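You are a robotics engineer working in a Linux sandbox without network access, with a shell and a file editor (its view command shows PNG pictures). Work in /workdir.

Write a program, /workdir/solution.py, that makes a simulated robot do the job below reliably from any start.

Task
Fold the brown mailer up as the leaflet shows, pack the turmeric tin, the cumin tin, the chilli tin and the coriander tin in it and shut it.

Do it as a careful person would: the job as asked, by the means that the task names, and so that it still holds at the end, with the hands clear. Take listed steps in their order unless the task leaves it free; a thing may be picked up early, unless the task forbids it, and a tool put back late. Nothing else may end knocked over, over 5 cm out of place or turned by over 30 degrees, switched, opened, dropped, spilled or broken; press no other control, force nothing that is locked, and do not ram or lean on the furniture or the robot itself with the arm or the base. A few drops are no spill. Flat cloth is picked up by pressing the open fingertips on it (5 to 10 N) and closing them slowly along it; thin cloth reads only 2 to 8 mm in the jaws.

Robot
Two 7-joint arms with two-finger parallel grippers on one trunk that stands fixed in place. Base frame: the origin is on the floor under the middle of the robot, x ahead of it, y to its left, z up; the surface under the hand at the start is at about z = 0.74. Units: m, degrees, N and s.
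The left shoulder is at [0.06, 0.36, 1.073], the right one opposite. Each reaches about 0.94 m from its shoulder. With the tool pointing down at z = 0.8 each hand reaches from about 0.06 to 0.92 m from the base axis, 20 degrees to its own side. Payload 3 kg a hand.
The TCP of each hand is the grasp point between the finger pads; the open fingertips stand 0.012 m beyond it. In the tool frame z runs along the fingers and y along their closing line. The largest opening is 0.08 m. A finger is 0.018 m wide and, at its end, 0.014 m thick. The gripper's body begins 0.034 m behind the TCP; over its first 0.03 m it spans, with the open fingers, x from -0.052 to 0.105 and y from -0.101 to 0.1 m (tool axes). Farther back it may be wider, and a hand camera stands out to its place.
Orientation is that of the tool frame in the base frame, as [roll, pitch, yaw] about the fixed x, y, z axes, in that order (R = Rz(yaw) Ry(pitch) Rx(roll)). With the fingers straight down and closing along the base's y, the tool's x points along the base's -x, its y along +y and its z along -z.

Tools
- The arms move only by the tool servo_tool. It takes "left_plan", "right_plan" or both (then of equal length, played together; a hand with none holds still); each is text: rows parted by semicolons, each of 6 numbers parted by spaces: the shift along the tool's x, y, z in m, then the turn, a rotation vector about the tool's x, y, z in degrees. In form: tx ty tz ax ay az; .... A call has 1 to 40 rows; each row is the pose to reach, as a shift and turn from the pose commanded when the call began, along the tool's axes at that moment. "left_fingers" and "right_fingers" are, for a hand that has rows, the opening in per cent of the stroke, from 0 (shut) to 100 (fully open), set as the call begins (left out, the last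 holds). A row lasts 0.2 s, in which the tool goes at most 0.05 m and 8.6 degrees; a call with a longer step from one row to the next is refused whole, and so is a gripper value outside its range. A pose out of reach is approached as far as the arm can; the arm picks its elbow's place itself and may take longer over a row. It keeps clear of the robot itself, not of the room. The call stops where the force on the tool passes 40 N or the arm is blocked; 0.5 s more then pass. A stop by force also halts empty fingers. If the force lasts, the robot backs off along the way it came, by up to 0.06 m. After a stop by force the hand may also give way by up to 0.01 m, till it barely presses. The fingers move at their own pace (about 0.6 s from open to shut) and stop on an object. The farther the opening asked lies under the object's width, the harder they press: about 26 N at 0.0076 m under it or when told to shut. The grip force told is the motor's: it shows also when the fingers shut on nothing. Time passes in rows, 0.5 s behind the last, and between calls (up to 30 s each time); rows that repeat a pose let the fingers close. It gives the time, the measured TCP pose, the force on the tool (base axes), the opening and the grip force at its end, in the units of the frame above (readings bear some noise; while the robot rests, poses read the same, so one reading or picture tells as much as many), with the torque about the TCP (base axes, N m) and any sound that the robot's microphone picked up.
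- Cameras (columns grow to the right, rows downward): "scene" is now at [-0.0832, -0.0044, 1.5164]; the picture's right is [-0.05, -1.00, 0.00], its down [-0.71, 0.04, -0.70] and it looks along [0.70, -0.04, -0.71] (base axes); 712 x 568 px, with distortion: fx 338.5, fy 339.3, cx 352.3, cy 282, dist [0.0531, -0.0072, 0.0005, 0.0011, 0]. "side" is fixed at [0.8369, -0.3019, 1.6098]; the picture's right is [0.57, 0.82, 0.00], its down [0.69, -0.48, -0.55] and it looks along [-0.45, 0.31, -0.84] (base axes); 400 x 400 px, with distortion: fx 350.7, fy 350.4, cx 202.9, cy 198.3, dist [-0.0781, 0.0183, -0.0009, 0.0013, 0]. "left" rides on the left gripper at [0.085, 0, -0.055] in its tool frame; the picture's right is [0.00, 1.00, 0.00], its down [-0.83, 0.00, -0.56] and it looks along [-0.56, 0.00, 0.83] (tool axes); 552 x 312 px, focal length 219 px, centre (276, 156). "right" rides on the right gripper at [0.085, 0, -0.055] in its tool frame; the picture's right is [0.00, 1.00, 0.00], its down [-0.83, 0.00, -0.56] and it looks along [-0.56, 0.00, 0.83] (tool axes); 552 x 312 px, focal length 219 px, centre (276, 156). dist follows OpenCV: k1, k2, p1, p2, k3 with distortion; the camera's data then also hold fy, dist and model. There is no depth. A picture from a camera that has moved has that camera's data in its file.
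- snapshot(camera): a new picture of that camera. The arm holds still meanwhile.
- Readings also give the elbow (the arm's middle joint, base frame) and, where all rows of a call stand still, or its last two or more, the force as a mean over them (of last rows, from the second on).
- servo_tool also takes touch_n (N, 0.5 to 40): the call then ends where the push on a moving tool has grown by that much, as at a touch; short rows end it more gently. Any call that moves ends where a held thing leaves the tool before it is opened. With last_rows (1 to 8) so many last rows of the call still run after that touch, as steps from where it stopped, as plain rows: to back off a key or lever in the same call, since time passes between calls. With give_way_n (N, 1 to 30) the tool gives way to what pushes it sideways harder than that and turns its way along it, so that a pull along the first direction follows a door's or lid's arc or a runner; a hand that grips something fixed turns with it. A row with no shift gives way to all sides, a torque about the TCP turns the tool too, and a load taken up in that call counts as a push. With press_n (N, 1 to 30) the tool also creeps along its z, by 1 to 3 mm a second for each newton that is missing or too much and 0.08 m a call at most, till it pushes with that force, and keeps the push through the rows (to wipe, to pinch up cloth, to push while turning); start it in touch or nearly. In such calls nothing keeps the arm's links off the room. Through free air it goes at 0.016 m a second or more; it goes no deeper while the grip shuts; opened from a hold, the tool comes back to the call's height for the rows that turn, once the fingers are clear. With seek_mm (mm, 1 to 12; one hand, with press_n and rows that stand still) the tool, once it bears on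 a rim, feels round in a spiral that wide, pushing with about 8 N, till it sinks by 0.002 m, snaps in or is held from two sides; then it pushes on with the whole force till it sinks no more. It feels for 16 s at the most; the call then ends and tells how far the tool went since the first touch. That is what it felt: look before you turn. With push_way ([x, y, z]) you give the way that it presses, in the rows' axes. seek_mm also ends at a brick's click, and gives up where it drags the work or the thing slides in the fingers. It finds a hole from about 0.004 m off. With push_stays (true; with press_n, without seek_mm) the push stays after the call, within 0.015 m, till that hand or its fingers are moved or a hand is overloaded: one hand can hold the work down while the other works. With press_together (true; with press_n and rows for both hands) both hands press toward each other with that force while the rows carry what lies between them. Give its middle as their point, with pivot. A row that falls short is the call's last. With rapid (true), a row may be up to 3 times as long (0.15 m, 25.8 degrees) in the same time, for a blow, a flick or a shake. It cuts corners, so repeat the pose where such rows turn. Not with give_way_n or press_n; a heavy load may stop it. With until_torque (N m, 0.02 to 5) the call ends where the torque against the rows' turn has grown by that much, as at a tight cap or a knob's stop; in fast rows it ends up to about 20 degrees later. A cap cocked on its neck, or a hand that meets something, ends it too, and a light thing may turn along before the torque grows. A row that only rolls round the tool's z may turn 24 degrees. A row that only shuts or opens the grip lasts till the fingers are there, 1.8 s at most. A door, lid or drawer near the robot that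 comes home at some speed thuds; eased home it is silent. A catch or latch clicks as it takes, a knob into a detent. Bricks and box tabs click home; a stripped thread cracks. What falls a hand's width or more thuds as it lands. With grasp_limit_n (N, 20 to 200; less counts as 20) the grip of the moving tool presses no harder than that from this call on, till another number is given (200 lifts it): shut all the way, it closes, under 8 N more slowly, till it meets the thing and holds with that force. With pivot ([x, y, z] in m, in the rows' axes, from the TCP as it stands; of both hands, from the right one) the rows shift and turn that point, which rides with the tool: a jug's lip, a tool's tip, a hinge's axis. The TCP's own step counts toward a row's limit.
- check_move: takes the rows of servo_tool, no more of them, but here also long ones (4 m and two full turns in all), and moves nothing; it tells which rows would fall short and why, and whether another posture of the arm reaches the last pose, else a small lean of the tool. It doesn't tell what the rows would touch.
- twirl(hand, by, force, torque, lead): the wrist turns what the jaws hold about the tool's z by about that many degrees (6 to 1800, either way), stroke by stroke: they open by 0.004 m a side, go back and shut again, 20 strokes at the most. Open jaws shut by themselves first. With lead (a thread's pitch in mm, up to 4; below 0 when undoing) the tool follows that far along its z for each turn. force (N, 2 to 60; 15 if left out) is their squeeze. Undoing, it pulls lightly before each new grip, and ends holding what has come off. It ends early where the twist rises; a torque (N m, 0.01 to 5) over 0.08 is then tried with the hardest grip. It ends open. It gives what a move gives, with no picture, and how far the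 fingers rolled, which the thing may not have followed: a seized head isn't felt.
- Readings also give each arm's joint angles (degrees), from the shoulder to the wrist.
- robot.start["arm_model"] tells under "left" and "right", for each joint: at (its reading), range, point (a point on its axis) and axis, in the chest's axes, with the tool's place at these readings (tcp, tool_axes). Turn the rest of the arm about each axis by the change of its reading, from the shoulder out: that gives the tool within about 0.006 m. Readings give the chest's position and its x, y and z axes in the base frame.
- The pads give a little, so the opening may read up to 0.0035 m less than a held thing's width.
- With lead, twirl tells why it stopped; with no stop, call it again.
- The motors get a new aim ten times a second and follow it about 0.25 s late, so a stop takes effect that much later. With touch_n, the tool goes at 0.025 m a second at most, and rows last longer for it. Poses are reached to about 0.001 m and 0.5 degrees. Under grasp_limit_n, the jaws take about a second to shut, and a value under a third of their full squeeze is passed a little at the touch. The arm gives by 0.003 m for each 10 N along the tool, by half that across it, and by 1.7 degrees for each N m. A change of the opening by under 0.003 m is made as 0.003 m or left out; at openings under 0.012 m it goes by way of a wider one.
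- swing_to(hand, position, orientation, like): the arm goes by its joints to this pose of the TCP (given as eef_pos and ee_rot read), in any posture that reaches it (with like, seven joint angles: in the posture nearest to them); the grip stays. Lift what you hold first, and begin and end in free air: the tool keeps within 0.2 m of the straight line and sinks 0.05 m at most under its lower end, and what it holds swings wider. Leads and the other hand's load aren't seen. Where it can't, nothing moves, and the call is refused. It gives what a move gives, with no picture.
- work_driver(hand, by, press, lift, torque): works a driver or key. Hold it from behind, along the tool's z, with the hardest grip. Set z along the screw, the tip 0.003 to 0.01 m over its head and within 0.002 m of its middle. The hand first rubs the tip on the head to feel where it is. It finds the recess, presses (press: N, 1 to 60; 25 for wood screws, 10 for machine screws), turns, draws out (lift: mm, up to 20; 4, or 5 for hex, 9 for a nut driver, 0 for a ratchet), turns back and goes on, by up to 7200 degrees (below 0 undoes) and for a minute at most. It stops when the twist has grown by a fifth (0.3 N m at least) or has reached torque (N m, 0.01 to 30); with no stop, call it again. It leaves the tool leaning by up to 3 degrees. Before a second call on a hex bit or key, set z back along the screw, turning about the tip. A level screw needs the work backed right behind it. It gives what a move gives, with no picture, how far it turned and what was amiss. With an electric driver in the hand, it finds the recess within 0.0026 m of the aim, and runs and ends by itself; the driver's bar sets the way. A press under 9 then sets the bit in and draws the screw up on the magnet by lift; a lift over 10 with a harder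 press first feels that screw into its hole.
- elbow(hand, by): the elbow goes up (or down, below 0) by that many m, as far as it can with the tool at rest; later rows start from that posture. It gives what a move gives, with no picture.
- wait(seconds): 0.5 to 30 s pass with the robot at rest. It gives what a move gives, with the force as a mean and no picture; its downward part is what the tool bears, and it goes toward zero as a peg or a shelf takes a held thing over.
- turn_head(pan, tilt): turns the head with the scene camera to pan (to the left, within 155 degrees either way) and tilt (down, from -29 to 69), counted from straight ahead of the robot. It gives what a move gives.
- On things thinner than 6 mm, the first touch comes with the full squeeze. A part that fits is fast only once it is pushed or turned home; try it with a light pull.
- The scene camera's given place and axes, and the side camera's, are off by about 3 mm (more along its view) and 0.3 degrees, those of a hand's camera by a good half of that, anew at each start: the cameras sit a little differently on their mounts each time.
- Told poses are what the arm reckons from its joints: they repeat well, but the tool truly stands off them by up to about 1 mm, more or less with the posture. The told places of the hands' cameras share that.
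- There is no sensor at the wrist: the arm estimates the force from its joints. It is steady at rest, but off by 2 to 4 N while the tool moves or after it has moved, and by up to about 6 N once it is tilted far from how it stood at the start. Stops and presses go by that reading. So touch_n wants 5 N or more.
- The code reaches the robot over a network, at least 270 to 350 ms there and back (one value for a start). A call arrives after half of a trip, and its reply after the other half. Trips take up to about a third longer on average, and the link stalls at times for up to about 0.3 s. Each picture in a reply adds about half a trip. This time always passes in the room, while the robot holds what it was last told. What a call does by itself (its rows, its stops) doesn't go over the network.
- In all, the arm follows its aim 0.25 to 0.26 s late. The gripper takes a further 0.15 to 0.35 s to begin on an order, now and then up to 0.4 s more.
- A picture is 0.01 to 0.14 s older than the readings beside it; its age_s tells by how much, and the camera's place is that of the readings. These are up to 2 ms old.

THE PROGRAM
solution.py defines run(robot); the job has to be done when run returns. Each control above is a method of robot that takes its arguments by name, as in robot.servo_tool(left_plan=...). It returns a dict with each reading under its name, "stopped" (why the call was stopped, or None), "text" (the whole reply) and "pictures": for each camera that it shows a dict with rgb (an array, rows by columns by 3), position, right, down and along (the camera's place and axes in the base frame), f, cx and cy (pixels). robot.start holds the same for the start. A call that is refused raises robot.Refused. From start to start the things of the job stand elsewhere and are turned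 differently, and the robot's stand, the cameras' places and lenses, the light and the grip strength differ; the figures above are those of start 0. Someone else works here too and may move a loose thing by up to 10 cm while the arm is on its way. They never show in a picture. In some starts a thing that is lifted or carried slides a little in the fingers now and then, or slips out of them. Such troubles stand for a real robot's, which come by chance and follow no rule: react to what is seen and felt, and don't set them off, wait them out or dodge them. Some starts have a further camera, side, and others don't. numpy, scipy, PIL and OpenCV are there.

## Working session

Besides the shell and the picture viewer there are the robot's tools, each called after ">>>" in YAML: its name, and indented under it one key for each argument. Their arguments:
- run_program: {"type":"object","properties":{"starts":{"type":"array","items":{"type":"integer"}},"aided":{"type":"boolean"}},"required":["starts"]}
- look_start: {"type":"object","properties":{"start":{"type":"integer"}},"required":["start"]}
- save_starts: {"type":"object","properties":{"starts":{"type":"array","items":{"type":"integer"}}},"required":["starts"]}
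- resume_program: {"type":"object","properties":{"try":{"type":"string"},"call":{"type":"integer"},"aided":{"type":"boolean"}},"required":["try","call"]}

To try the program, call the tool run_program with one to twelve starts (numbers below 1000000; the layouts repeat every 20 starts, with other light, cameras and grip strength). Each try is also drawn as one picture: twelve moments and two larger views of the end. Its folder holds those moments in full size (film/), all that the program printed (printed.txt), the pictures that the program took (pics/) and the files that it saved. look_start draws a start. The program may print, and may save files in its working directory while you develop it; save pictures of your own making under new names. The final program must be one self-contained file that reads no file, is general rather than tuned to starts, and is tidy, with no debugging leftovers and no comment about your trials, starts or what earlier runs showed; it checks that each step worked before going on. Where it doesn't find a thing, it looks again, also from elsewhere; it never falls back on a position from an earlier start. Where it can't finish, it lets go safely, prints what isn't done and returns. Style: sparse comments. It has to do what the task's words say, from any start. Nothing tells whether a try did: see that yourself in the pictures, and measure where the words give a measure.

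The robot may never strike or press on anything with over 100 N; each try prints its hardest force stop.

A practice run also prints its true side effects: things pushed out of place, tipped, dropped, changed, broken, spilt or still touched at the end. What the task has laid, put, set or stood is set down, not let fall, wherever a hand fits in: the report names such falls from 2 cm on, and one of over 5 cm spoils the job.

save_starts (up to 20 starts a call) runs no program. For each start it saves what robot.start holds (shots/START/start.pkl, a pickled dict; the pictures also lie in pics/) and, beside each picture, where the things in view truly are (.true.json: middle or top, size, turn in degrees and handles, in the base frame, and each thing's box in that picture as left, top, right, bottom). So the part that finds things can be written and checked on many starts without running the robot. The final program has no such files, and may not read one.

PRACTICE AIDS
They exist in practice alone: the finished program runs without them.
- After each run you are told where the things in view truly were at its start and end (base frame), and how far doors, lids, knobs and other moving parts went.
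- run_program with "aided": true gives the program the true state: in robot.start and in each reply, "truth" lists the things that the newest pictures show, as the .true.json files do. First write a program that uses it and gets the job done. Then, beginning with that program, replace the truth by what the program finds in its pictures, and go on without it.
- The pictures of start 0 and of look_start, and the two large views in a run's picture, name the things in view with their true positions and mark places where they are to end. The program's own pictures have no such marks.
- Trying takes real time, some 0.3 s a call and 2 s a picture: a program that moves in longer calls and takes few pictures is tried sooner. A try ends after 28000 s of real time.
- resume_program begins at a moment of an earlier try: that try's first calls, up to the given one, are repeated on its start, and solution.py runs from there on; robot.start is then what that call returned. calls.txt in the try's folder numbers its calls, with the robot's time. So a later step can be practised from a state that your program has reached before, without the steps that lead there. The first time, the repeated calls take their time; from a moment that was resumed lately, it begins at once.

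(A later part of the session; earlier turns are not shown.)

View /workdir/pics/a.png

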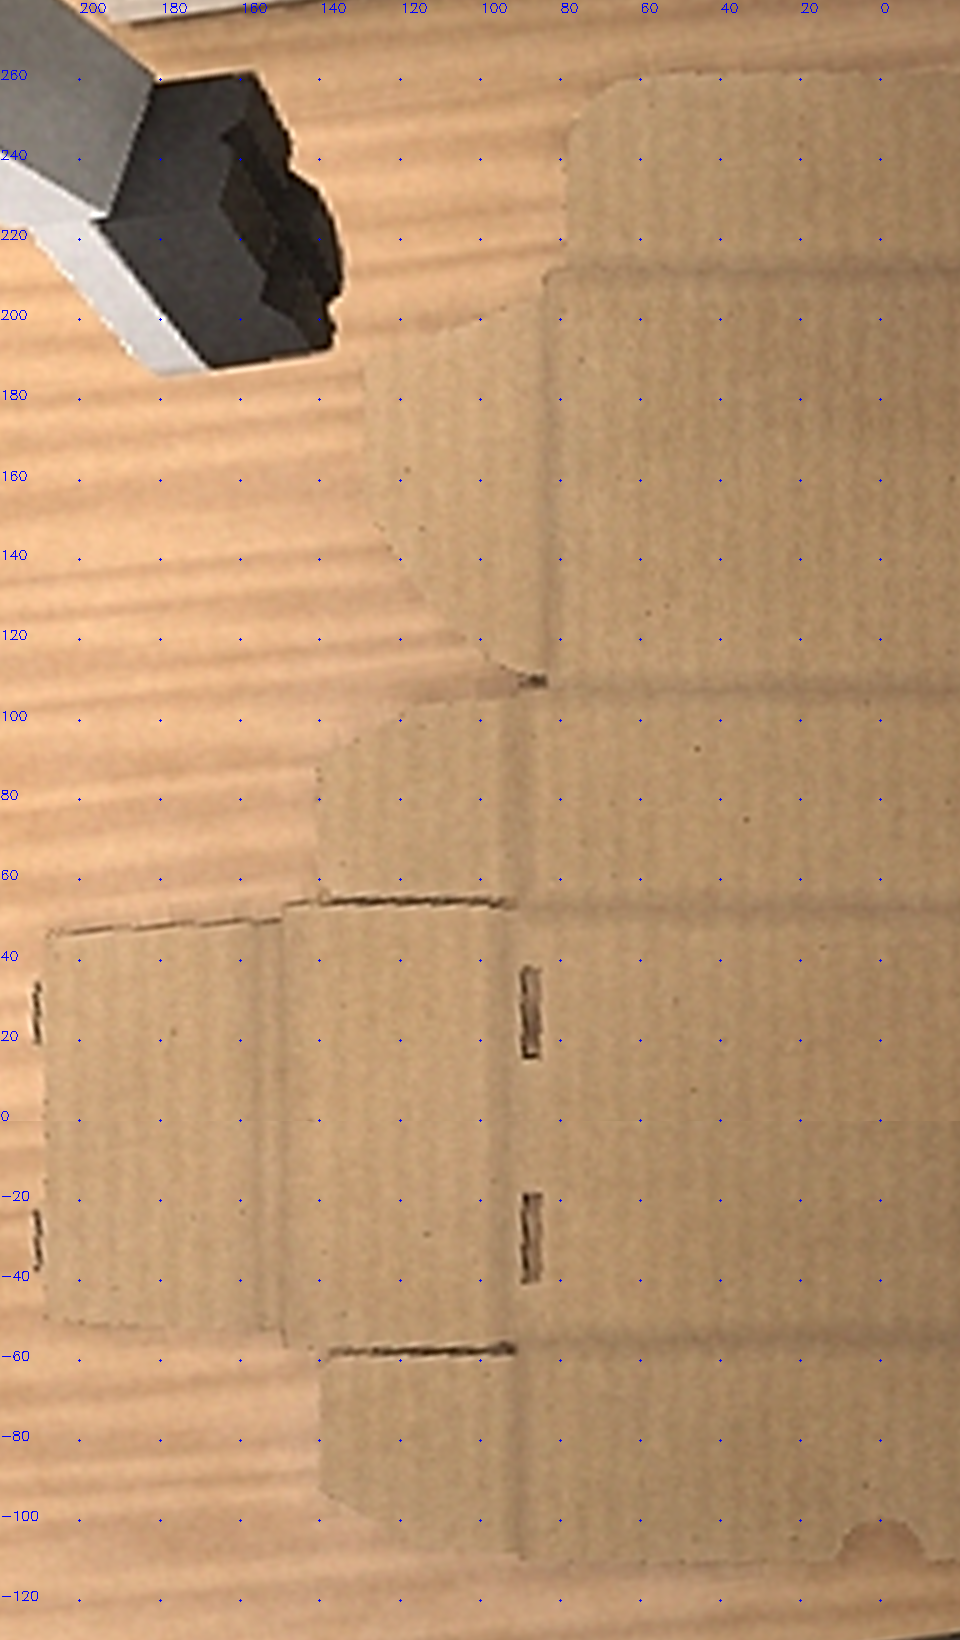

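```bash
cd /workdir
cat > dev/lib0.py <<'E'
import numpy as np, json
from scipy.spatial.transform import Rotation as Rot, Slerp
LOG=open('log.txt','w')
def log(*a):
    print(*a,file=LOG,flush=True)
np.set_printoptions(precision=1,suppress=True,linewidth=200)
def rot(ax,deg): return Rot.from_euler(ax,deg,degrees=True).as_matrix()
DOWN=rot('y',180)
def T(p,R):
    M=np.eye(4); M[:3,:3]=R; M[:3,3]=p; return M
def inv(M): return np.linalg.inv(M)
def gap(A,B):
    D=inv(A)@B
    return np.linalg.norm(D[:3,3]),np.degrees(Rot.from_matrix(D[:3,:3]).magnitude())
def blend(A,B,s):
    w=Rot.from_matrix(A[:3,:3].T@B[:3,:3]).as_rotvec()
    return T(A[:3,3]*(1-s)+B[:3,3]*s,A[:3,:3]@Rot.from_rotvec(w*s).as_matrix())
class Bot:
    def __init__(s,robot):
        s.r=robot; s.o=robot.start; s.cmd={h:s.pose(h) for h in('left','right')}; s.F=np.eye(4); s.n=0; s.th={}
        s.note(s.o)
    def note(s,o):
        for t in o.get('truth',[]): s.th[t['name'].replace('brown mailer','').strip()]=t
    def pose(s,h):
        return T(s.o[h+'_eef_pos'],Rot.from_euler('xyz',s.o[h+'_ee_rot'],degrees=True).as_matrix())
    def frame(s,x,y,yaw): s.F=T([x,y,0.74],rot('z',yaw))
    def P(s,u,v,z,R=np.eye(3),tip=(0,0,0)):
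        R=R@DOWN
        return s.F@T(np.array([u,v,z])/1000-R@np.array(tip)/1000,R)
    def rep(s,tag,hs):
        for h in hs:
            M=inv(s.F)@s.pose(h); C=inv(s.F)@s.cmd[h]
            log(f'[{s.n}] {tag} {h[0]} t={s.o["time"]} p',M[:3,3]*1000,'err',(M[:3,3]-C[:3,3])*1000,f'{gap(M,C)[1]:.1f}','F',s.F[:3,:3].T@s.o[h+'_force'],'w',round(s.o[h+'_width']*1000,1),s.o['stopped'] or '',[l for l in s.o['text'].split('\n') if 'sound' in l or 'heard' in l] or '')
    def rows(s,h,way,v,w):
        out=[];A=s.cmd[h]
        for B in way:
            d,a=gap(A,B); n=max(1,int(np.ceil(max(d/(v*.2),a/(w*.2))-1e-6)))
            out+=[blend(A,B,(i+1)/n) for i in range(n)]; A=B
        return out
    def move(s,left=None,right=None,v=0.15,w=40,lf=None,rf=None,tag='',hold=0,**kw):
        ways={h:(x if isinstance(x,list) else [x]) for h,x in(('left',left),('right',right)) if x is not None}
        if lf is not None and 'left' not in ways: ways['left']=[s.cmd['left']]
        if rf is not None and 'right' not in ways: ways['right']=[s.cmd['right']]
        R={h:s.rows(h,x,v,w) for h,x in ways.items()}
        n=max(map(len,R.values()))+hold
        for h in R: R[h]+=[R[h][-1]]*(n-len(R[h]))
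        for i in range(0,n,40):
            a=dict(kw)
            for h in R:
                Ci=inv(s.cmd[h]); t=[]
                for B in R[h][i:i+40]:
                    D=Ci@B; t.append(' '.join(f'{x:.5f}' for x in [*D[:3,3],*Rot.from_matrix(D[:3,:3]).as_rotvec(degrees=True)]))
                a[h+'_plan']='; '.join(t)
            if lf is not None: a['left_fingers']=lf/0.8
            if rf is not None: a['right_fingers']=rf/0.8
            s.o=s.r.servo_tool(**a); s.n+=1; s.note(s.o)
            for h in R: s.cmd[h]=R[h][i:i+40][-1]
            s.rep(tag,R)
            if s.o['stopped']:
                for h in R: s.cmd[h]=s.pose(h)
                return False
        return True
    def swing(s,h,B,**kw):
        s.o=s.r.swing_to(hand=h,position=list(B[:3,3]),orientation=list(Rot.from_matrix(B[:3,:3]).as_euler('xyz',degrees=True)),**kw); s.n+=1
        s.cmd[h]=B; s.rep('swing',[h])
    def snap(s,*cams):
        for c in cams:
            o=s.r.snapshot(camera=c); s.n+=1; s.note(o)
        return o['pictures'][c]
    def ang(s,tag=''):
        b=s.th['']
        log('     ',tag,b['centre'],b['yaw'],b['tilt'],{''.join(w[0] for w in k.split()) if ' ' in k else k:t['now'] for k,t in s.th.items() if abs(t.get('now',0))>0.4})
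E
cat > dev/mk.sh <<'E'
#!/bin/bash
# usage: mk.sh < experiment
cat /workdir/dev/lib0.py - > /workdir/solution.py
E
cat > dev/show.py <<'E'
import sys,glob,os,cv2,numpy as np
# show.py [run] cams/pattern : montage of the pictures of the last run
runs=sorted(glob.glob('/workdir/runs/*'),key=os.path.getmtime)
a=sys.argv[1:]
run=runs[-1]
if a and a[0].startswith('@'): run=sorted(glob.glob('/workdir/runs/'+a.pop(0)[1:]+'*'))[0]
sel=a
fs=[f for f in sorted(glob.glob(run+'/pics/*.png')) if not os.path.basename(f).startswith('000')]
if sel and ':' in sel[0]:
    i,j=sel.pop(0).split(':'); fs=fs[int(i) if i else None:int(j) if j else None]
if sel: fs=[f for f in fs if any(s in os.path.basename(f) for s in sel)]
ims=[]
for f in fs:
    im=cv2.imread(f)
    if 'scene' in f: im=cv2.resize(im[250:406,190:466],(552,312),interpolation=cv2.INTER_CUBIC)
    elif 'side' in f: im=cv2.resize(im[130:286,80:356],(552,312),interpolation=cv2.INTER_CUBIC)
    else: im=im[::-1,::-1].copy()
    cv2.putText(im,os.path.basename(f)[:-4],(3,14),0,0.5,(0,0,255),1); ims.append(im)
c=2 if len(ims)<=4 else 3
while len(ims)%c: ims.append(np.zeros_like(ims[0]))
cv2.imwrite('/workdir/pics/a.png',np.vstack([np.hstack(ims[i:i+c]) for i in range(0,len(ims),c)]))
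print(run,len(fs))
E
cat > dev/lg.sh <<'E'
#!/bin/bash
cat $(ls -dt /workdir/runs/*/ | head -1)log.txt
E
chmod +x dev/*.sh
dev/mk.sh <<'E'
def run(robot):
    b=Bot(robot); b.frame(0.4203,0.0637,-7.4); P=b.P
    b.move(left=P(0,0,100),right=P(-50,-280,100),lf=0,rf=0)
    b.move(left=P(0,0,25),right=P(-50,-280,25))
    for z in (16,15,14,13,12,11,10,9,8,7):
        b.move(left=P(0,0,z+2),right=P(-50,-280,z),hold=2,tag=f'z{z}')
    b.move(left=P(0,0,25),right=P(-50,-280,25))
    b.move(left=P(0,0,25),right=P(-50,-280,25),lf=80,rf=80,hold=3)
    for z in (13,12,11,10,9,8):
        b.move(left=P(0,0,z+2),right=P(-50,-280,z),hold=2,tag=f'z{z}')
    b.move(left=P(0,0,25),right=P(-50,-280,25))
    b.move(right=P(-50,-280,0),touch_n=5)
    log(b.o['text'])
    b.move(right=b.cmd['right']@T([0,0,-.02],np.eye(3)))
    b.move(left=P(0,0,25,rot('z',-90)),lf=0)
    b.move(right=P(0,-200,80,rot('z',-90)))
    b.snap('right','scene')
    for v in(-180,-160,-140,-120):
        b.move(right=P(0,v,25,rot('z',90)))
    b.snap('left','scene')
E
```

```text
(no output)
```

>>> run_program:
  starts: [0]
  aided: true

```text
start 0: the program ran to its end; ended at 53 s after 33 calls; force stops 2, the hardest at 72 N; side effects: none; picture: runs/003_start0/film.png
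truly, at the start (base frame, m): brown mailer middle [0.42, 0.064, 0.741], turned -97.0 degrees; turmeric tin middle [0.405, 0.341, 0.753], turned -118.0 degrees; brown mailer inside top [0.424, 0.063, 0.743], turned -97.0 degrees; cumin tin middle [0.537, 0.339, 0.753], turned -164.0 degrees; chilli tin middle [0.635, -0.182, 0.753], turned -173.0 degrees; coriander tin middle [0.569, -0.312, 0.753], turned -176.0 degrees; leaflet middle [0.779, 0.008, 0.887], turned -89.0 degrees; brown mailer right lid wing middle [0.568, -0.058, 0.741], turned to 0.0 degrees (shut 90.0, open 0.0); brown mailer left inner wall middle [0.443, 0.244, 0.741], turned to 0.0 degrees (shut 90.0, open 0.0); brown mailer left back ear middle [0.514, 0.166, 0.741], turned to 0.0 degrees (shut 90.0, open 0.0); brown mailer left lid wing middle [0.594, 0.144, 0.741], turned to 0.0 degrees (shut 90.0, open 0.0); leaflet middle [0.931, -0.225, 0.885], turned 90.0 degrees; brown mailer left wall top middle [0.439, 0.214, 0.741], turned to 0.0 degrees (shut 90.0, open 0.0); brown mailer right back ear middle [0.485, -0.059, 0.741], turned to 0.0 degrees (shut 90.0, open 0.0); brown mailer left outer wall middle [0.435, 0.184, 0.741], turned to -0.0 degrees (shut 90.0, open 0.0); brown mailer tuck flap middle [0.656, 0.034, 0.741], turned to -0.0 degrees (shut 90.0, open 0.0)
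truly, at the end (base frame, m): brown mailer middle [0.42, 0.063, 0.742], turned -97.0 degrees; turmeric tin middle [0.405, 0.341, 0.753], turned -118.0 degrees; brown mailer inside top [0.424, 0.063, 0.743], turned -97.0 degrees; cumin tin middle [0.537, 0.339, 0.753], turned -164.0 degrees; chilli tin middle [0.635, -0.182, 0.753], turned -173.0 degrees; coriander tin middle [0.569, -0.312, 0.753], turned -176.0 degrees; brown mailer front wall middle [0.34, 0.074, 0.742], turned to 0.0 degrees (shut 90.0, open 0.0); brown mailer back wall middle [0.501, 0.053, 0.741], turned to -0.0 degrees (shut 90.0, open 0.0); brown mailer right inner wall middle [0.397, -0.117, 0.742], turned to -0.0 degrees (shut 90.0, open 0.0); brown mailer right wall top middle [0.401, -0.087, 0.742], turned to -0.0 degrees (shut 90.0, open 0.0); brown mailer left outer wall middle [0.436, 0.183, 0.742], turned to 0.0 degrees (shut 90.0, open 0.0); brown mailer right outer wall middle [0.405, -0.057, 0.742], turned to 0.0 degrees (shut 90.0, open 0.0); brown mailer left front ear middle [0.355, 0.186, 0.742], turned to 0.0 degrees (shut 90.0, open 0.0); brown mailer left back ear middle [0.514, 0.166, 0.742], turned to 0.0 degrees (shut 90.0, open 0.0); brown mailer right front ear middle [0.327, -0.039, 0.742], turned to 0.0 degrees (shut 90.0, open 0.0); brown mailer right back ear middle [0.486, -0.059, 0.742], turned to 0.0 degrees (shut 90.0, open 0.0)
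truly, parts that move: brown mailer right lid wing turns from 90 (shut) to 0 (open) degrees: 0 at the start, 0 to 0 on the way, 0 at the end; brown mailer left inner wall turns from 90 (shut) to 0 (open) degrees: 0 at the start, 0 to 0 on the way, 0 at the end; brown mailer left back ear turns from 90 (shut) to 0 (open) degrees: 0 at the start, 0 to 0 on the way, 0 at the end; brown mailer left lid wing turns from 90 (shut) to 0 (open) degrees: 0 at the start, 0 to 0 on the way, 0 at the end; brown mailer left wall top turns from 90 (shut) to 0 (open) degrees: 0 at the start, 0 to 0 on the way, 0 at the end; brown mailer right back ear turns from 90 (shut) to 0 (open) degrees: 0 at the start, 0 to 0 on the way, 0 at the end; brown mailer left outer wall turns from 90 (shut) to 0 (open) degrees: -0 at the start, -0 to -0 on the way, 0 at the end; brown mailer tuck flap turns from 90 (shut) to 0 (open) degrees: -0 at the start, -0 to -0 on the way, -0 at the end
```

```bash
cd /workdir; dev/lg.sh | cut -c1-260; python3 dev/show.py
```

```text
[1]  l t=3.4 p [-0.8 -0.2 99.8] err [-0.8 -0.2 -0.2] 0.3 F [-1.5  1.1  0.8] w 0.0  
[1]  r t=3.4 p [ -49.7 -279.8   99.8] err [ 0.3  0.2 -0.2] 0.2 F [ 1.5  1.5 -0.7] w 0.0  
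[2]  l t=5.0 p [-0.1  0.2 24.4] err [-0.1  0.2 -0.6] 0.2 F [-0.5  0.1  0.4] w 0.0  
[2]  r t=5.0 p [ -50.3 -279.2   24.6] err [-0.3  0.8 -0.4] 0.1 F [-0.1  0.2  0.3] w 0.0  
[3] z16 l t=6.5 p [-0.1  0.1 17.8] err [-0.1  0.1 -0.2] 0.2 F [-0.   1.1  2. ] w 0.0  
[3] z16 r t=6.5 p [ -50.3 -279.8   15.9] err [-0.3  0.2 -0.1] 0.1 F [0.7 1.8 0.5] w 0.0  
[4] z15 l t=8.0 p [-0.3  0.2 16.6] err [-0.3  0.2 -0.4] 0.2 F [0.2 1.  1.9] w 0.0  
[4] z15 r t=8.0 p [ -50.1 -279.9   14.7] err [-0.1  0.1 -0.3] 0.1 F [-0.2  0.7 -0.1] w 0.0  
[5] z14 l t=9.4 p [-0.2 -0.  15.7] err [-0.2 -0.  -0.3] 0.2 F [-0.1  0.9  1.9] w 0.0  
[5] z14 r t=9.4 p [ -50.3 -279.7   13.6] err [-0.3  0.3 -0.4] 0.1 F [ 1.2  1.1 -1.1] w 0.0  
[6] z13 l t=10.9 p [-0.3  0.1 15.1] err [-0.3  0.1  0.1] 0.2 F [-0.4  0.9  2.7] w 0.0  
[6] z13 r t=10.9 p [ -50.4 -279.8   12.7] err [-0.4  0.2 -0.3] 0.1 F [1.7 0.8 0.3] w 0.0  
[7] z12 l t=12.2 p [-0.3  0.2 15.2] err [-0.3  0.2  1.2] 0.2 F [-0.6  0.7  2. ] w 0.0 stopped in row 3 (right hand): the force on the tool passed its limit at 40 N (the readings are from after the stop); the commanded pose is now the measured one 
[7] z12 r t=12.2 p [ -50.3 -279.6   12.4] err [-0.3  0.4  0.4] 0.1 F [ 0.2  0.9 -0.3] w 0.0 stopped in row 3 (right hand): the force on the tool passed its limit at 40 N (the readings are from after the stop); the commanded pose is now the measured one 
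[8] z11 l t=13.8 p [-0.3  0.1 15. ] err [-0.3  0.1  2. ] 0.2 F [-2.   1.4  7. ] w 0.0  
[8] z11 r t=13.8 p [ -50.4 -279.9   12.4] err [-0.4  0.1  1.4] 0.1 F [0.3 1.8 3. ] w 0.0  
[9] z10 l t=15.3 p [-0.3  0.1 15. ] err [-0.3  0.1  3. ] 0.2 F [-2.9  2.   9.7] w 0.0  
[9] z10 r t=15.3 p [ -50.4 -279.7   12.4] err [-0.4  0.3  2.4] 0.1 F [ 0.5 -0.1  6.2] w 0.0  
[10] z9 l t=16.8 p [-0.3  0.1 15. ] err [-0.3  0.1  4. ] 0.2 F [-3.4  2.4 12.3] w 0.0  
[10] z9 r t=16.8 p [ -50.4 -279.7   12.4] err [-0.4  0.3  3.4] 0.1 F [-0.4  1.7  8.9] w 0.0  
[11] z8 l t=18.4 p [-0.3  0.1 14.9] err [-0.3  0.1  4.9] 0.2 F [-4.2  2.8 15. ] w 0.0  
[11] z8 r t=18.4 p [ -50.4 -279.7   12.4] err [-0.4  0.3  4.4] 0.1 F [-0.8  1.2 12.1] w 0.0  
[12] z7 l t=19.9 p [-0.3  0.1 14.9] err [-0.3  0.1  5.9] 0.2 F [-4.9  3.4 17.7] w 0.0  
[12] z7 r t=19.9 p [ -50.4 -279.7   12.4] err [-0.4  0.3  5.4] 0.1 F [-1.2  0.8 15.1] w 0.0  
[13]  l t=21.0 p [-0.2  0.4 24.8] err [-0.2  0.4 -0.2] 0.2 F [-0.6  0.2 -0.4] w 0.0  
[13]  r t=21.0 p [ -49.9 -280.6   24.6] err [ 0.1 -0.6 -0.4] 0.1 F [ 0.9  0.5 -0.5] w 0.0  
[14]  l t=23.7 p [-0.4 -0.1 25. ] err [-0.4 -0.1  0. ] 0.2 F [-0.6  0.1 -0.1] w 80.1  
[14]  r t=23.7 p [ -49.9 -280.4   24.8] err [ 0.1 -0.4 -0.2] 0.2 F [ 0.7  1.1 -0.4] w 80.1  
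[15] z13 l t=25.1 p [-0.2  0.2 15.4] err [-0.2  0.2  0.4] 0.1 F [-1.2  1.3  2.7] w 80.1  
[15] z13 r t=25.1 p [ -50.4 -279.7   12.5] err [-0.4  0.3 -0.5] 0.0 F [ 0.9  0.3 -0.5] w 80.1  
[16] z12 l t=26.7 p [-0.1 -0.  15.2] err [-0.1 -0.   1.2] 0.0 F [-1.2  1.6  4.8] w 79.8  
[16] z12 r t=26.7 p [ -50.5 -279.8   12.6] err [-0.5  0.2  0.6] 0.0 F [ 0.9  0.3 -0.5] w 80.1  
[17] z11 l t=28.2 p [-0.1 -0.  15.2] err [-0.1 -0.   2.2] 0.0 F [-2.1  2.2  7.6] w 79.8  
[17] z11 r t=28.2 p [ -49.6 -279.7   12.3] err [0.4 0.3 1.3] 0.0 F [-0.7  1.2  1. ] w 80.1  
[18] z10 l t=29.7 p [-0.1 -0.  15.2] err [-0.1 -0.   3.2] 0.0 F [-2.8  2.7 10.1] w 79.8  
[18] z10 r t=29.7 p [ -49.6 -279.7   12.3] err [0.4 0.3 2.3] 0.0 F [-1.3  0.   4.7] w 79.8  
[19] z9 l t=31.2 p [-0.1 -0.  15.1] err [-0.1 -0.   4.1] 0.0 F [-3.4  3.2 12.7] w 79.8  
[19] z9 r t=31.2 p [ -49.6 -279.7   12.3] err [0.4 0.3 3.3] 0.0 F [-1.7 -0.5  7.6] w 79.8  
[20] z8 l t=32.7 p [-0.1 -0.  15.1] err [-0.1 -0.   5.1] 0.0 F [-4.1  3.6 15.3] w 79.8  
[20] z8 r t=32.7 p [ -49.6 -279.7   12.3] err [0.4 0.3 4.3] 0.0 F [-2.1 -1.2 11. ] w 79.8  
[21]  l t=33.8 p [-0.2  0.4 24. ] err [-0.2  0.4 -1. ] 0.0 F [-0.8  0.3  1.1] w 80.1  
[21]  r t=33.8 p [ -49.4 -280.5   24.9] err [ 0.6 -0.5 -0.1] 0.0 F [ 0.7 -0.   0. ] w 80.1  
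[22]  r t=35.5 p [ -49.6 -281.    12.6] err [ 0.4 -1.  12.6] 0.0 F [ 2.6 -0.3 -1.2] w 80.1 stopped in row 1 (right hand): the force on the tool passed its limit at 72 N (the readings are from after the stop); the commanded pose is now the measured one 
time: 35.5
left_eef_pos: [0.42, 0.0638, 0.7644]
left_ee_rot: [-180.0, 0.0, 172.6]
left_force: [-0.9, 0.8, 1.6]
left_wrist_torque: [-0.13, -0.02, 0.12]
left_width: 0.0801
left_finger_force: 0.1
left_joint angles: [27.4, 25.3, 9.2, 141.1, -15.9, 14.5, 43.7]
left_elbow: [0.2389, 0.252, 1.324]
right_eef_pos: [0.3349, -0.2086, 0.7526]
right_ee_rot: [180.0, 0.0, 172.6]
right_force: [2.5, -0.6, -1.2]
right_wrist_torque: [-0.02, 0.09, 0.27]
right_width: 0.0801
right_finger_force: 0.0
right_joint angles: [28.7, 17.9, -4.0, 166.5, -15.9, -4.5, 48.2]
right_elbow: [0.2169, -0.2811, 1.3481]
right joints allow a turn about the tool's z of: [140.0, -300.0]
chest position: [-0.0, -0.0001, 1.073]
chest axes: [[1.0, 0.0001, 0.0], [-0.0001, 1.0, 0.0001], [0.0, -0.0001, 1.0]]
head pan, tilt: [-3.1, 45.4]
stops so far: 2, the hardest at 72 N
stopped in row 1 (right hand): the force on the tool passed its limit at 72 N (the readings are from after the stop); the commanded pose is now the measured one
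[23]  r t=36.7 p [ -49.5 -280.4   32.2] err [ 0.1  0.6 -0.4] 0.1 F [ 1.1 -0.1 -0.4] w 80.1  
[24]  l t=40.0 p [-0.2  0.2 25.1] err [-0.2  0.2  0.1] 0.3 F [-0.4  0.7  1.6] w 0.0  
[25]  r t=43.3 p [   0.3 -199.5   80.5] err [0.3 0.5 0.5] 0.4 F [ 2.2 -1.3 -0.8] w 80.1  
[28]  r t=47.5 p [  -0.1 -195.7   67.5] err [ -0.1 -15.7  42.5] 140.1 F [-0.5  0.3  0.5] w 80.1  
[29]  r t=49.4 p [ -12.9 -210.3   67.5] err [-12.9 -50.3  42.5] 140.1 F [2.  0.3 0. ] w 80.1  
[30]  r t=50.6 p [ -25.4 -225.1   67.5] err [-25.4 -85.1  42.5] 140.2 F [0.8 0.  0.2] w 80.1  
[31]  r t=51.7 p [ -38.1 -240.4   67.6] err [ -38.1 -120.4   42.6] 140.1 F [ 1.4  0.1 -0.1] w 80.1  
/workdir/runs/003_start0 4
```

```bash
cd /workdir
sed -i "s/s.o\['stopped'\] or ''/(s.o['stopped'] or '')[:90]/" dev/lib0.py
dev/mk.sh <<'E'
def run(robot):
    b=Bot(robot); b.frame(0.4203,0.0637,-7.4); P=b.P
    L=rot('z',-180)
    b.move(left=[P(35,200,200,rot('z',-90)),P(35,60,100,L)],right=P(-125,-60,100),lf=0,rf=0,v=.2)
    b.move(left=P(35,60,17,L),right=P(-125,-60,15))
    b.move(left=P(35,60,11.5,L),right=P(-125,-60,13),v=.003)
    b.snap('right'); b.ang()
    for u in (-120,-118,-117,-116):
        b.move(right=P(u,-60,13),v=.01,hold=1)
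    b.snap('right'); b.ang()
    def arc(a): 
        r=53; a=np.radians(a)
        return P(-54-9-r*np.cos(a),-60,13+r*np.sin(a))
    for a in (10,20,30,45):
        b.move(right=[arc(a-5),arc(a)],v=.02,tag=f'a{a}')
        b.snap('right'); b.ang()
    b.move(right=P(-140,-60,50))
    b.snap('right'); b.ang()
    b.snap('scene')
E
```

```text
(no output)
```

>>> run_program:
  starts: [0]
  aided: true

```text
start 0: the program ran to its end; ended at 28 s after 20 calls; force stops 0; side effects: kit is still touched; picture: runs/004_start0/film.png
truly, at the start (base frame, m): brown mailer middle [0.42, 0.064, 0.741], turned -97.0 degrees; turmeric tin middle [0.405, 0.341, 0.753], turned -118.0 degrees; brown mailer inside top [0.424, 0.063, 0.743], turned -97.0 degrees; cumin tin middle [0.537, 0.339, 0.753], turned -164.0 degrees; chilli tin middle [0.635, -0.182, 0.753], turned -173.0 degrees; coriander tin middle [0.569, -0.312, 0.753], turned -176.0 degrees; leaflet middle [0.779, 0.008, 0.887], turned -89.0 degrees; brown mailer right lid wing middle [0.568, -0.058, 0.741], turned to 0.0 degrees (shut 90.0, open 0.0); brown mailer left inner wall middle [0.443, 0.244, 0.741], turned to 0.0 degrees (shut 90.0, open 0.0); brown mailer left back ear middle [0.514, 0.166, 0.741], turned to 0.0 degrees (shut 90.0, open 0.0); brown mailer left lid wing middle [0.594, 0.144, 0.741], turned to 0.0 degrees (shut 90.0, open 0.0); leaflet middle [0.931, -0.225, 0.885], turned 90.0 degrees; brown mailer left wall top middle [0.439, 0.214, 0.741], turned to 0.0 degrees (shut 90.0, open 0.0); brown mailer right back ear middle [0.485, -0.059, 0.741], turned to 0.0 degrees (shut 90.0, open 0.0); brown mailer left outer wall middle [0.435, 0.184, 0.741], turned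 to -0.0 degrees (shut 90.0, open 0.0); brown mailer tuck flap middle [0.656, 0.034, 0.741], turned to -0.0 degrees (shut 90.0, open 0.0)
truly, at the end (base frame, m): brown mailer middle [0.421, 0.063, 0.741], turned -97.0 degrees; turmeric tin middle [0.405, 0.341, 0.753], turned -118.0 degrees; brown mailer inside top [0.425, 0.062, 0.743], turned -97.0 degrees; cumin tin middle [0.537, 0.339, 0.753], turned -164.0 degrees; chilli tin middle [0.635, -0.182, 0.753], turned -173.0 degrees; coriander tin middle [0.569, -0.312, 0.753], turned -176.0 degrees; brown mailer left outer wall middle [0.436, 0.183, 0.742], turned to 0.0 degrees (shut 90.0, open 0.0); brown mailer left back ear middle [0.514, 0.166, 0.742], turned to 0.0 degrees (shut 90.0, open 0.0); brown mailer back wall middle [0.502, 0.053, 0.741], turned to 0.0 degrees (shut 90.0, open 0.0); brown mailer front wall middle [0.341, 0.072, 0.742], turned to 0.4 degrees (shut 90.0, open 0.0); brown mailer right front ear middle [0.329, -0.04, 0.742], turned to 0.0 degrees (shut 90.0, open 0.0); brown mailer left wall top middle [0.439, 0.214, 0.742], turned to -0.0 degrees (shut 90.0, open 0.0); brown mailer left front ear middle [0.355, 0.185, 0.742], turned to 0.0 degrees (shut 90.0, open 0.0); brown mailer left inner wall middle [0.443, 0.244, 0.742], turned to -0.0 degrees (shut 90.0, open 0.0); brown mailer left lid wing middle [0.594, 0.145, 0.742], turned to 0.0 degrees (shut 90.0, open 0.0); brown mailer lid middle [0.582, 0.044, 0.741], turned to -0.0 degrees (shut 90.0, open 0.0)
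truly, parts that move: brown mailer right lid wing turns from 90 (shut) to 0 (open) degrees: 0 at the start, 0 to 0 on the way, 0 at the end; brown mailer left inner wall turns from 90 (shut) to 0 (open) degrees: 0 at the start, 0 to 0 on the way, -0 at the end; brown mailer left back ear turns from 90 (shut) to 0 (open) degrees: 0 at the start, 0 to 0 on the way, 0 at the end; brown mailer left lid wing turns from 90 (shut) to 0 (open) degrees: 0 at the start, 0 to 0 on the way, 0 at the end; brown mailer left wall top turns from 90 (shut) to 0 (open) degrees: 0 at the start, 0 to 0 on the way, -0 at the end; brown mailer right back ear turns from 90 (shut) to 0 (open) degrees: 0 at the start, 0 to 0 on the way, 0 at the end; brown mailer left outer wall turns from 90 (shut) to 0 (open) degrees: -0 at the start, -0 to -0 on the way, 0 at the end; brown mailer tuck flap turns from 90 (shut) to 0 (open) degrees: -0 at the start, -0 to -0 on the way, -0 at the end
```

```bash
cd /workdir; dev/lg.sh | cut -c1-260; python3 dev/show.py
```

```text
[1]  l t=5.8 p [34.2 59.9 99.4] err [-0.8 -0.1 -0.6] 0.2 F [-0.9 -0.8  0.3] w 0.0  
[1]  r t=5.8 p [-125.3  -59.3   99.5] err [-0.3  0.7 -0.5] 0.2 F [ 1.   0.  -0.3] w 0.0  
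[2]  l t=7.3 p [34.5 59.7 16.7] err [-0.5 -0.3 -0.3] 0.2 F [-0.9 -0.7  1.7] w 0.0  
[2]  r t=7.3 p [-124.5  -59.8   14.7] err [ 0.5  0.2 -0.3] 0.1 F [-0.3 -0.4 -0.7] w 0.0  
[3]  l t=10.2 p [34.5 60.1 15.1] err [-0.5  0.1  3.6] 0.2 F [-4.4  1.5 12.7] w 0.0  
[3]  r t=10.2 p [-125.1  -59.7   12.8] err [-0.1  0.3 -0.2] 0.2 F [ 1.1 -0.2  0.4] w 0.0  
       [0.42, 0.064, 0.741] -97.0 0 {}
[5]  r t=12.5 p [-119.8  -59.8   13.2] err [0.2 0.2 0.2] 0.2 F [-0.3  1.8  0. ] w 0.0  
[6]  r t=13.8 p [-118.1  -59.4   13.1] err [-0.1  0.6  0.1] 0.2 F [-0.3 -0.1  0.9] w 0.0  
[7]  r t=15.1 p [-117.3  -59.5   13.2] err [-0.3  0.5  0.2] 0.2 F [0.1 0.2 1.9] w 0.0  
[8]  r t=16.4 p [-116.4  -59.3   13.2] err [-0.4  0.7  0.2] 0.1 F [-1.2 -0.5  1.2] w 0.0  
       [0.421, 0.063, 0.741] -97.0 0 {}
[10] a10 r t=18.7 p [-114.9  -59.1   22.1] err [ 0.2  0.9 -0.1] 0.2 F [-1.8 -1.1 -2.3] w 0.0  
       [0.421, 0.063, 0.741] -97.0 0 {}
[12] a20 r t=20.9 p [-113.1  -59.    30.9] err [-0.3  1.  -0.2] 0.2 F [ 0.1 -0.3 -0.7] w 0.0  
       [0.421, 0.063, 0.741] -97.0 0 {}
[14] a30 r t=23.2 p [-109.   -59.5   39.8] err [-0.1  0.5  0.3] 0.2 F [ 1.8  0.4 -1.3] w 0.0  
       [0.421, 0.063, 0.741] -97.0 0 {}
[16] a45 r t=25.1 p [-106.9  -59.3   41.8] err [-6.4  0.7 -8.7] 0.2 F [ 0.5  1.4 -1.6] w 0.0  
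       [0.421, 0.063, 0.741] -97.0 0 {}
[18]  r t=27.1 p [-146.5  -60.    41.5] err [-6.5  0.  -8.5] 0.2 F [-1.5 -0.6  0.1] w 0.0  
       [0.421, 0.063, 0.741] -97.0 0 {}
/workdir/runs/004_start0 8
```

View /workdir/pics/a.png

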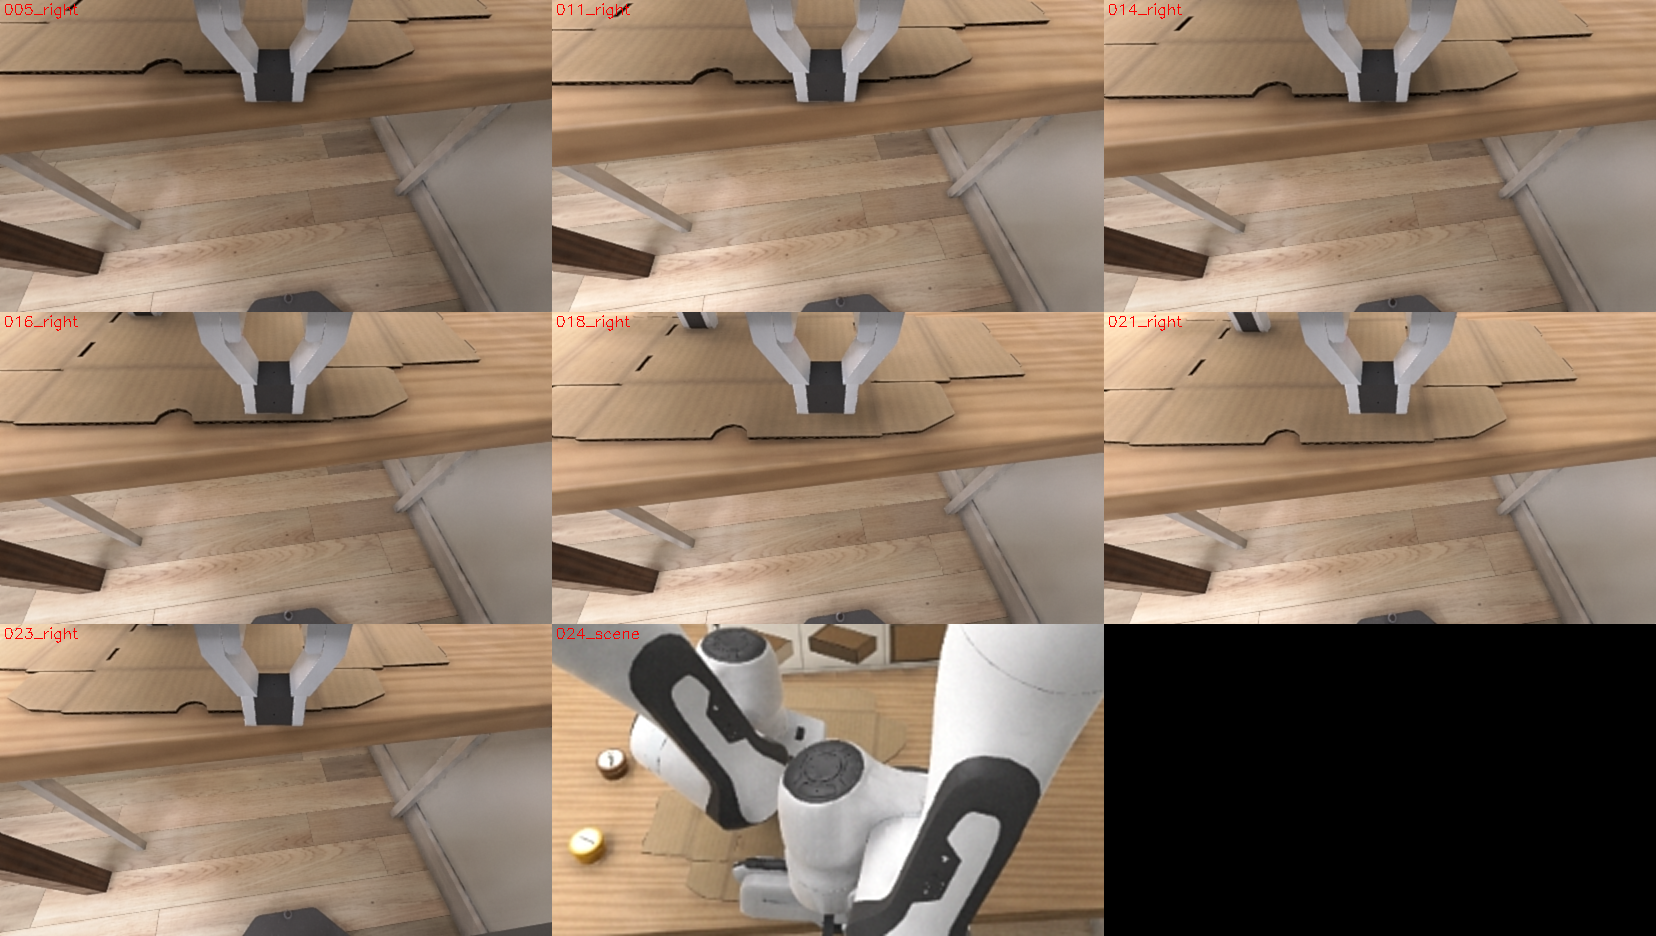

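```bash
cd /workdir; cat >> dev/lib0.py <<'E'
CEN={'':(0,0),'left outer wall':(0,120.5),'left wall top':(0,151),'left inner wall':(0,181.5),'right outer wall':(0,-120.5),'right wall top':(0,-151),'right inner wall':(0,-181.5),'front wall':(-81.2,0),'back wall':(81.3,0),'lid':(161.3,0),'tuck flap':(237.8,0)}
def truth_frame(b):
    ks=[k for k in CEN if k in b.th]
    A=np.array([CEN[k] for k in ks])/1000; B=np.array([b.th[k]['centre'][:2] for k in ks])
    a=(A-A.mean(0))@[1,1j]; c=(B-B.mean(0))@[1,1j]; w=np.angle((c*a.conj()).sum())
    t=B.mean(0)@[1,1j]-np.exp(1j*w)*(A.mean(0)@[1,1j])
    b.frame(t.real,t.imag,np.degrees(w)); log('frame',round(t.real,4),round(t.imag,4),round(np.degrees(w),2),ks)
def sd(a): return np.sin(np.radians(a))
def cd(a): return np.cos(np.radians(a))
E
dev/mk.sh <<'E'
def run(robot):
    b=Bot(robot); truth_frame(b); P=b.P
    L=rot('y',30); tl=(-9,0,12.4)
    b.move(left=P(40,0,100,L,tl),right=P(-125,-30,100),lf=80,rf=0,v=.2)
    b.move(left=P(40,0,6,L,tl),right=P(-125,-30,15))
    b.move(left=P(40,0,-2,L,tl),right=P(-125,-30,13),v=.003)
    b.snap('right'); b.ang()
    for u in (-120,-118,-117,-116,-115):
        b.move(right=P(u,-30,13),v=.01,hold=1)
    b.snap('right'); b.ang()
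    def arc(a): 
        r=52-a/30
        return P(-54-9-r*cd(a),-30,13+r*sd(a))
    for a in (10,20,30,45):
        b.move(right=[arc(a-5),arc(a)],v=.02,tag=f'a{a}')
        b.snap('right'); b.ang()
    b.move(right=P(-140,-30,50))
    b.snap('right'); b.ang()
    b.snap('scene')
E
```

```text
(no output)
```

>>> run_program:
  starts: [7]
  aided: true

```text
start 7: the program ran to its end; ended at 27 s after 21 calls; force stops 0; side effects: kit is still touched; picture: runs/005_start7/film.png
truly, at the start (base frame, m): brown mailer middle [0.484, 0.061, 0.741], turned -93.0 degrees; turmeric tin middle [0.588, 0.27, 0.753], turned -65.0 degrees; brown mailer inside top [0.488, 0.061, 0.743], turned -93.0 degrees; cumin tin middle [0.7, 0.245, 0.753], turned -164.0 degrees; chilli tin middle [0.582, -0.232, 0.753], turned -159.0 degrees; coriander tin middle [0.658, -0.208, 0.753], turned 52.0 degrees; brown mailer left wall top middle [0.492, 0.213, 0.741], turned to 0.0 degrees (shut 90.0, open 0.0); brown mailer left outer wall middle [0.49, 0.182, 0.741], turned to -0.0 degrees (shut 90.0, open 0.0); brown mailer left inner wall middle [0.493, 0.243, 0.741], turned to 0.0 degrees (shut 90.0, open 0.0); brown mailer left front ear middle [0.41, 0.179, 0.741], turned to -0.0 degrees (shut 90.0, open 0.0); brown mailer left back ear middle [0.57, 0.17, 0.741], turned to 0.0 degrees (shut 90.0, open 0.0); brown mailer right inner wall middle [0.474, -0.121, 0.741], turned to 0.0 degrees (shut 90.0, open 0.0); brown mailer right back ear middle [0.558, -0.056, 0.741], turned to 0.0 degrees (shut 90.0, open 0.0); brown mailer right wall top middle [0.476, -0.091, 0.741], turned to 0.0 degrees (shut 90.0, open 0.0); brown mailer right lid wing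 middle [0.64, -0.049, 0.741], turned to 0.0 degrees (shut 90.0, open 0.0); brown mailer front wall middle [0.403, 0.065, 0.741], turned to 0.0 degrees (shut 90.0, open 0.0)
truly, at the end (base frame, m): brown mailer middle [0.485, 0.061, 0.741], turned -93.0 degrees; turmeric tin middle [0.588, 0.27, 0.753], turned -65.0 degrees; brown mailer inside top [0.489, 0.06, 0.743], turned -93.0 degrees; cumin tin middle [0.7, 0.245, 0.753], turned -164.0 degrees; chilli tin middle [0.582, -0.232, 0.753], turned -159.0 degrees; coriander tin middle [0.658, -0.208, 0.753], turned 52.0 degrees; brown mailer back wall middle [0.567, 0.056, 0.742], turned to 0.0 degrees (shut 90.0, open 0.0); brown mailer front wall middle [0.404, 0.065, 0.742], turned to 1.2 degrees (shut 90.0, open 0.0); brown mailer right front ear middle [0.4, -0.049, 0.742], turned to 0.0 degrees (shut 90.0, open 0.0); brown mailer right back ear middle [0.56, -0.057, 0.742], turned to 0.0 degrees (shut 90.0, open 0.0); brown mailer left back ear middle [0.571, 0.17, 0.742], turned to 0.0 degrees (shut 90.0, open 0.0); brown mailer lid middle [0.647, 0.052, 0.742], turned to -0.0 degrees (shut 90.0, open 0.0); brown mailer right outer wall middle [0.479, -0.06, 0.742], turned to 0.0 degrees (shut 90.0, open 0.0); brown mailer left outer wall middle [0.492, 0.181, 0.742], turned to 0.0 degrees (shut 90.0, open 0.0); brown mailer right wall top middle [0.478, -0.091, 0.742], turned to -0.0 degrees (shut 90.0, open 0.0); brown mailer left wall top middle [0.493, 0.212, 0.742], turned to -0.0 degrees (shut 90.0, open 0.0)
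truly, parts that move: brown mailer left wall top turns from 90 (shut) to 0 (open) degrees: 0 at the start, 0 to 0 on the way, -0 at the end; brown mailer left outer wall turns from 90 (shut) to 0 (open) degrees: -0 at the start, -0 to -0 on the way, 0 at the end; brown mailer left inner wall turns from 90 (shut) to 0 (open) degrees: 0 at the start, 0 to 0 on the way, 0 at the end; brown mailer left front ear turns from 90 (shut) to 0 (open) degrees: -0 at the start, -0 to -0 on the way, 0 at the end; brown mailer left back ear turns from 90 (shut) to 0 (open) degrees: 0 at the start, 0 to 0 on the way, 0 at the end; brown mailer right inner wall turns from 90 (shut) to 0 (open) degrees: 0 at the start, 0 to 0 on the way, 0 at the end; brown mailer right back ear turns from 90 (shut) to 0 (open) degrees: 0 at the start, 0 to 0 on the way, 0 at the end; brown mailer right wall top turns from 90 (shut) to 0 (open) degrees: 0 at the start, 0 to 0 on the way, -0 at the end
```

```bash
cd /workdir; dev/lg.sh | cut -c1-260; python3 dev/show.py
```

```text
frame 0.4838 0.0611 -2.98 ['', 'left outer wall', 'left wall top', 'left inner wall', 'right wall top', 'right inner wall', 'front wall']
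[1]  l t=2.7 p [ 37.9  -0.8 115.2] err [-0.5 -0.8 -0. ] 0.2 F [ 0.5 -0.6  0.6] w 80.1  
[1]  r t=2.7 p [-125.1  -30.2  100. ] err [-0.1 -0.2  0. ] 0.2 F [ 0.7  0.1 -0.1] w 0.0  
[2]  l t=4.3 p [39.1 -0.3 21.5] err [ 0.7 -0.3  0.3] 0.2 F [0.8 0.  1.1] w 80.1  
[2]  r t=4.3 p [-124.9  -30.3   15.3] err [ 0.1 -0.3  0.3] 0.3 F [-0.5  0.8 -0.3] w 0.0  
[3]  l t=8.0 p [38.6 -0.7 17.9] err [ 0.1 -0.7  4.7] 0.2 F [-4.8  2.9 16.3] w 79.8  
[3]  r t=8.0 p [-125.2  -30.1   13. ] err [-0.2 -0.1  0. ] 0.2 F [-0.2  0.4 -0.3] w 0.0  
       [0.484, 0.061, 0.741] -93.0 0 {}
[5]  r t=10.3 p [-120.3  -30.3   12.9] err [-0.3 -0.3 -0.1] 0.2 F [-1.3  0.6 -0.5] w 0.0  
[6]  r t=11.6 p [-118.7  -29.9   13.4] err [-0.7  0.1  0.4] 0.2 F [-1.6  0.1  0.4] w 0.0  
[7]  r t=12.9 p [-117.   -30.5   13.5] err [-0.  -0.5  0.5] 0.2 F [-2.1  0.3 -0.9] w 0.0  
[8]  r t=14.1 p [-116.8  -30.5   13.5] err [-0.8 -0.5  0.5] 0.2 F [-4.  -0.2 -1.1] w 0.0  
[9]  r t=15.4 p [-116.   -30.4   13.3] err [-1.  -0.4  0.3] 0.3 F [-4.8  0.3 -0.1] w 0.0  
       [0.485, 0.061, 0.741] -93.0 0 {}
[11] a10 r t=17.5 p [-114.2  -30.1   22.4] err [-0.3 -0.1  0.4] 0.2 F [-1.1  0.6 -1.2] w 0.0  
       [0.485, 0.061, 0.741] -93.0 0 {'fw': 1.2}
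[13] a20 r t=19.7 p [-111.9  -30.3   30.4] err [-0.7 -0.3 -0.2] 0.2 F [-0.4  0.8 -0.4] w 0.0  
       [0.485, 0.061, 0.741] -93.0 0 {'fw': 1.2}
[15] a30 r t=22.0 p [-107.4  -30.7   38.2] err [-0.2 -0.7 -0.3] 0.2 F [-0.8  0.3 -0.6] w 0.0  
       [0.485, 0.061, 0.741] -93.0 0 {'fw': 1.2}
[17] a45 r t=24.4 p [-98.4 -30.1  49.2] err [ 0.3 -0.1  0.5] 0.2 F [-0.2  2.   0.1] w 0.0  
       [0.485, 0.061, 0.741] -93.0 0 {'fw': 1.2}
[19]  r t=26.1 p [-140.3  -30.7   50.2] err [-0.3 -0.7  0.2] 0.2 F [-0.4  0.3  0.8] w 0.0  
       [0.485, 0.061, 0.741] -93.0 0 {'fw': 1.2}
/workdir/runs/005_start7 8
```

```bash
cd /workdir; dev/mk.sh <<'E'
def run(robot):
    b=Bot(robot); truth_frame(b); P=b.P
    L=rot('y',30); tl=(-9,0,12.4)
    b.move(left=P(45,0,100,L,tl),right=P(-125,-30,100),lf=80,rf=0,v=.2)
    b.move(left=P(45,0,6,L,tl),right=P(-125,-30,15))
    b.move(left=P(45,0,-3,L,tl),right=P(-125,-30,12.3),v=.003)
    b.snap('right'); b.ang()
    for u in (-118,-116,-114):
        b.move(right=P(u,-30,12.3),v=.005,hold=1)
    def arc(a): 
        r=51-a/30
        return P(-54-9-r*cd(a),-30,12.3+r*sd(a))
    for a in (1,2,4,6,9,12,16,20,30):
        b.move(right=arc(a),v=.01,tag=f'a{a}'); b.ang()
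    b.move(right=P(-140,-30,50)); b.ang()
    R=rot('y',-3)@rot('z',90); tp=(0,40,12.4)
    b.move(right=P(-115,-30,20,R,tp),rf=80)
    b.move(right=P(-115,-30,3,R,tp))
    b.move(right=P(-115,-30,0.6,R,tp),v=.002)
    b.snap('right')
    for u in (-109,-107,-105,-104):
        b.move(right=P(u,-30,0.6,R,tp),v=.005,hold=1)
    def arc(a): 
        r=50-a/30
        return P(-54-r*cd(a),-30,0.6+r*sd(a),R,tp)
    for a in (1,2,4,6,9,12,16,20,30):
        b.move(right=arc(a),v=.01,tag=f'a{a}'); b.ang()
        if a in(4,12,30): b.snap('right')
    b.move(right=P(-140,-30,40,R,tp)); b.ang()
E
```

```text
(no output)
```

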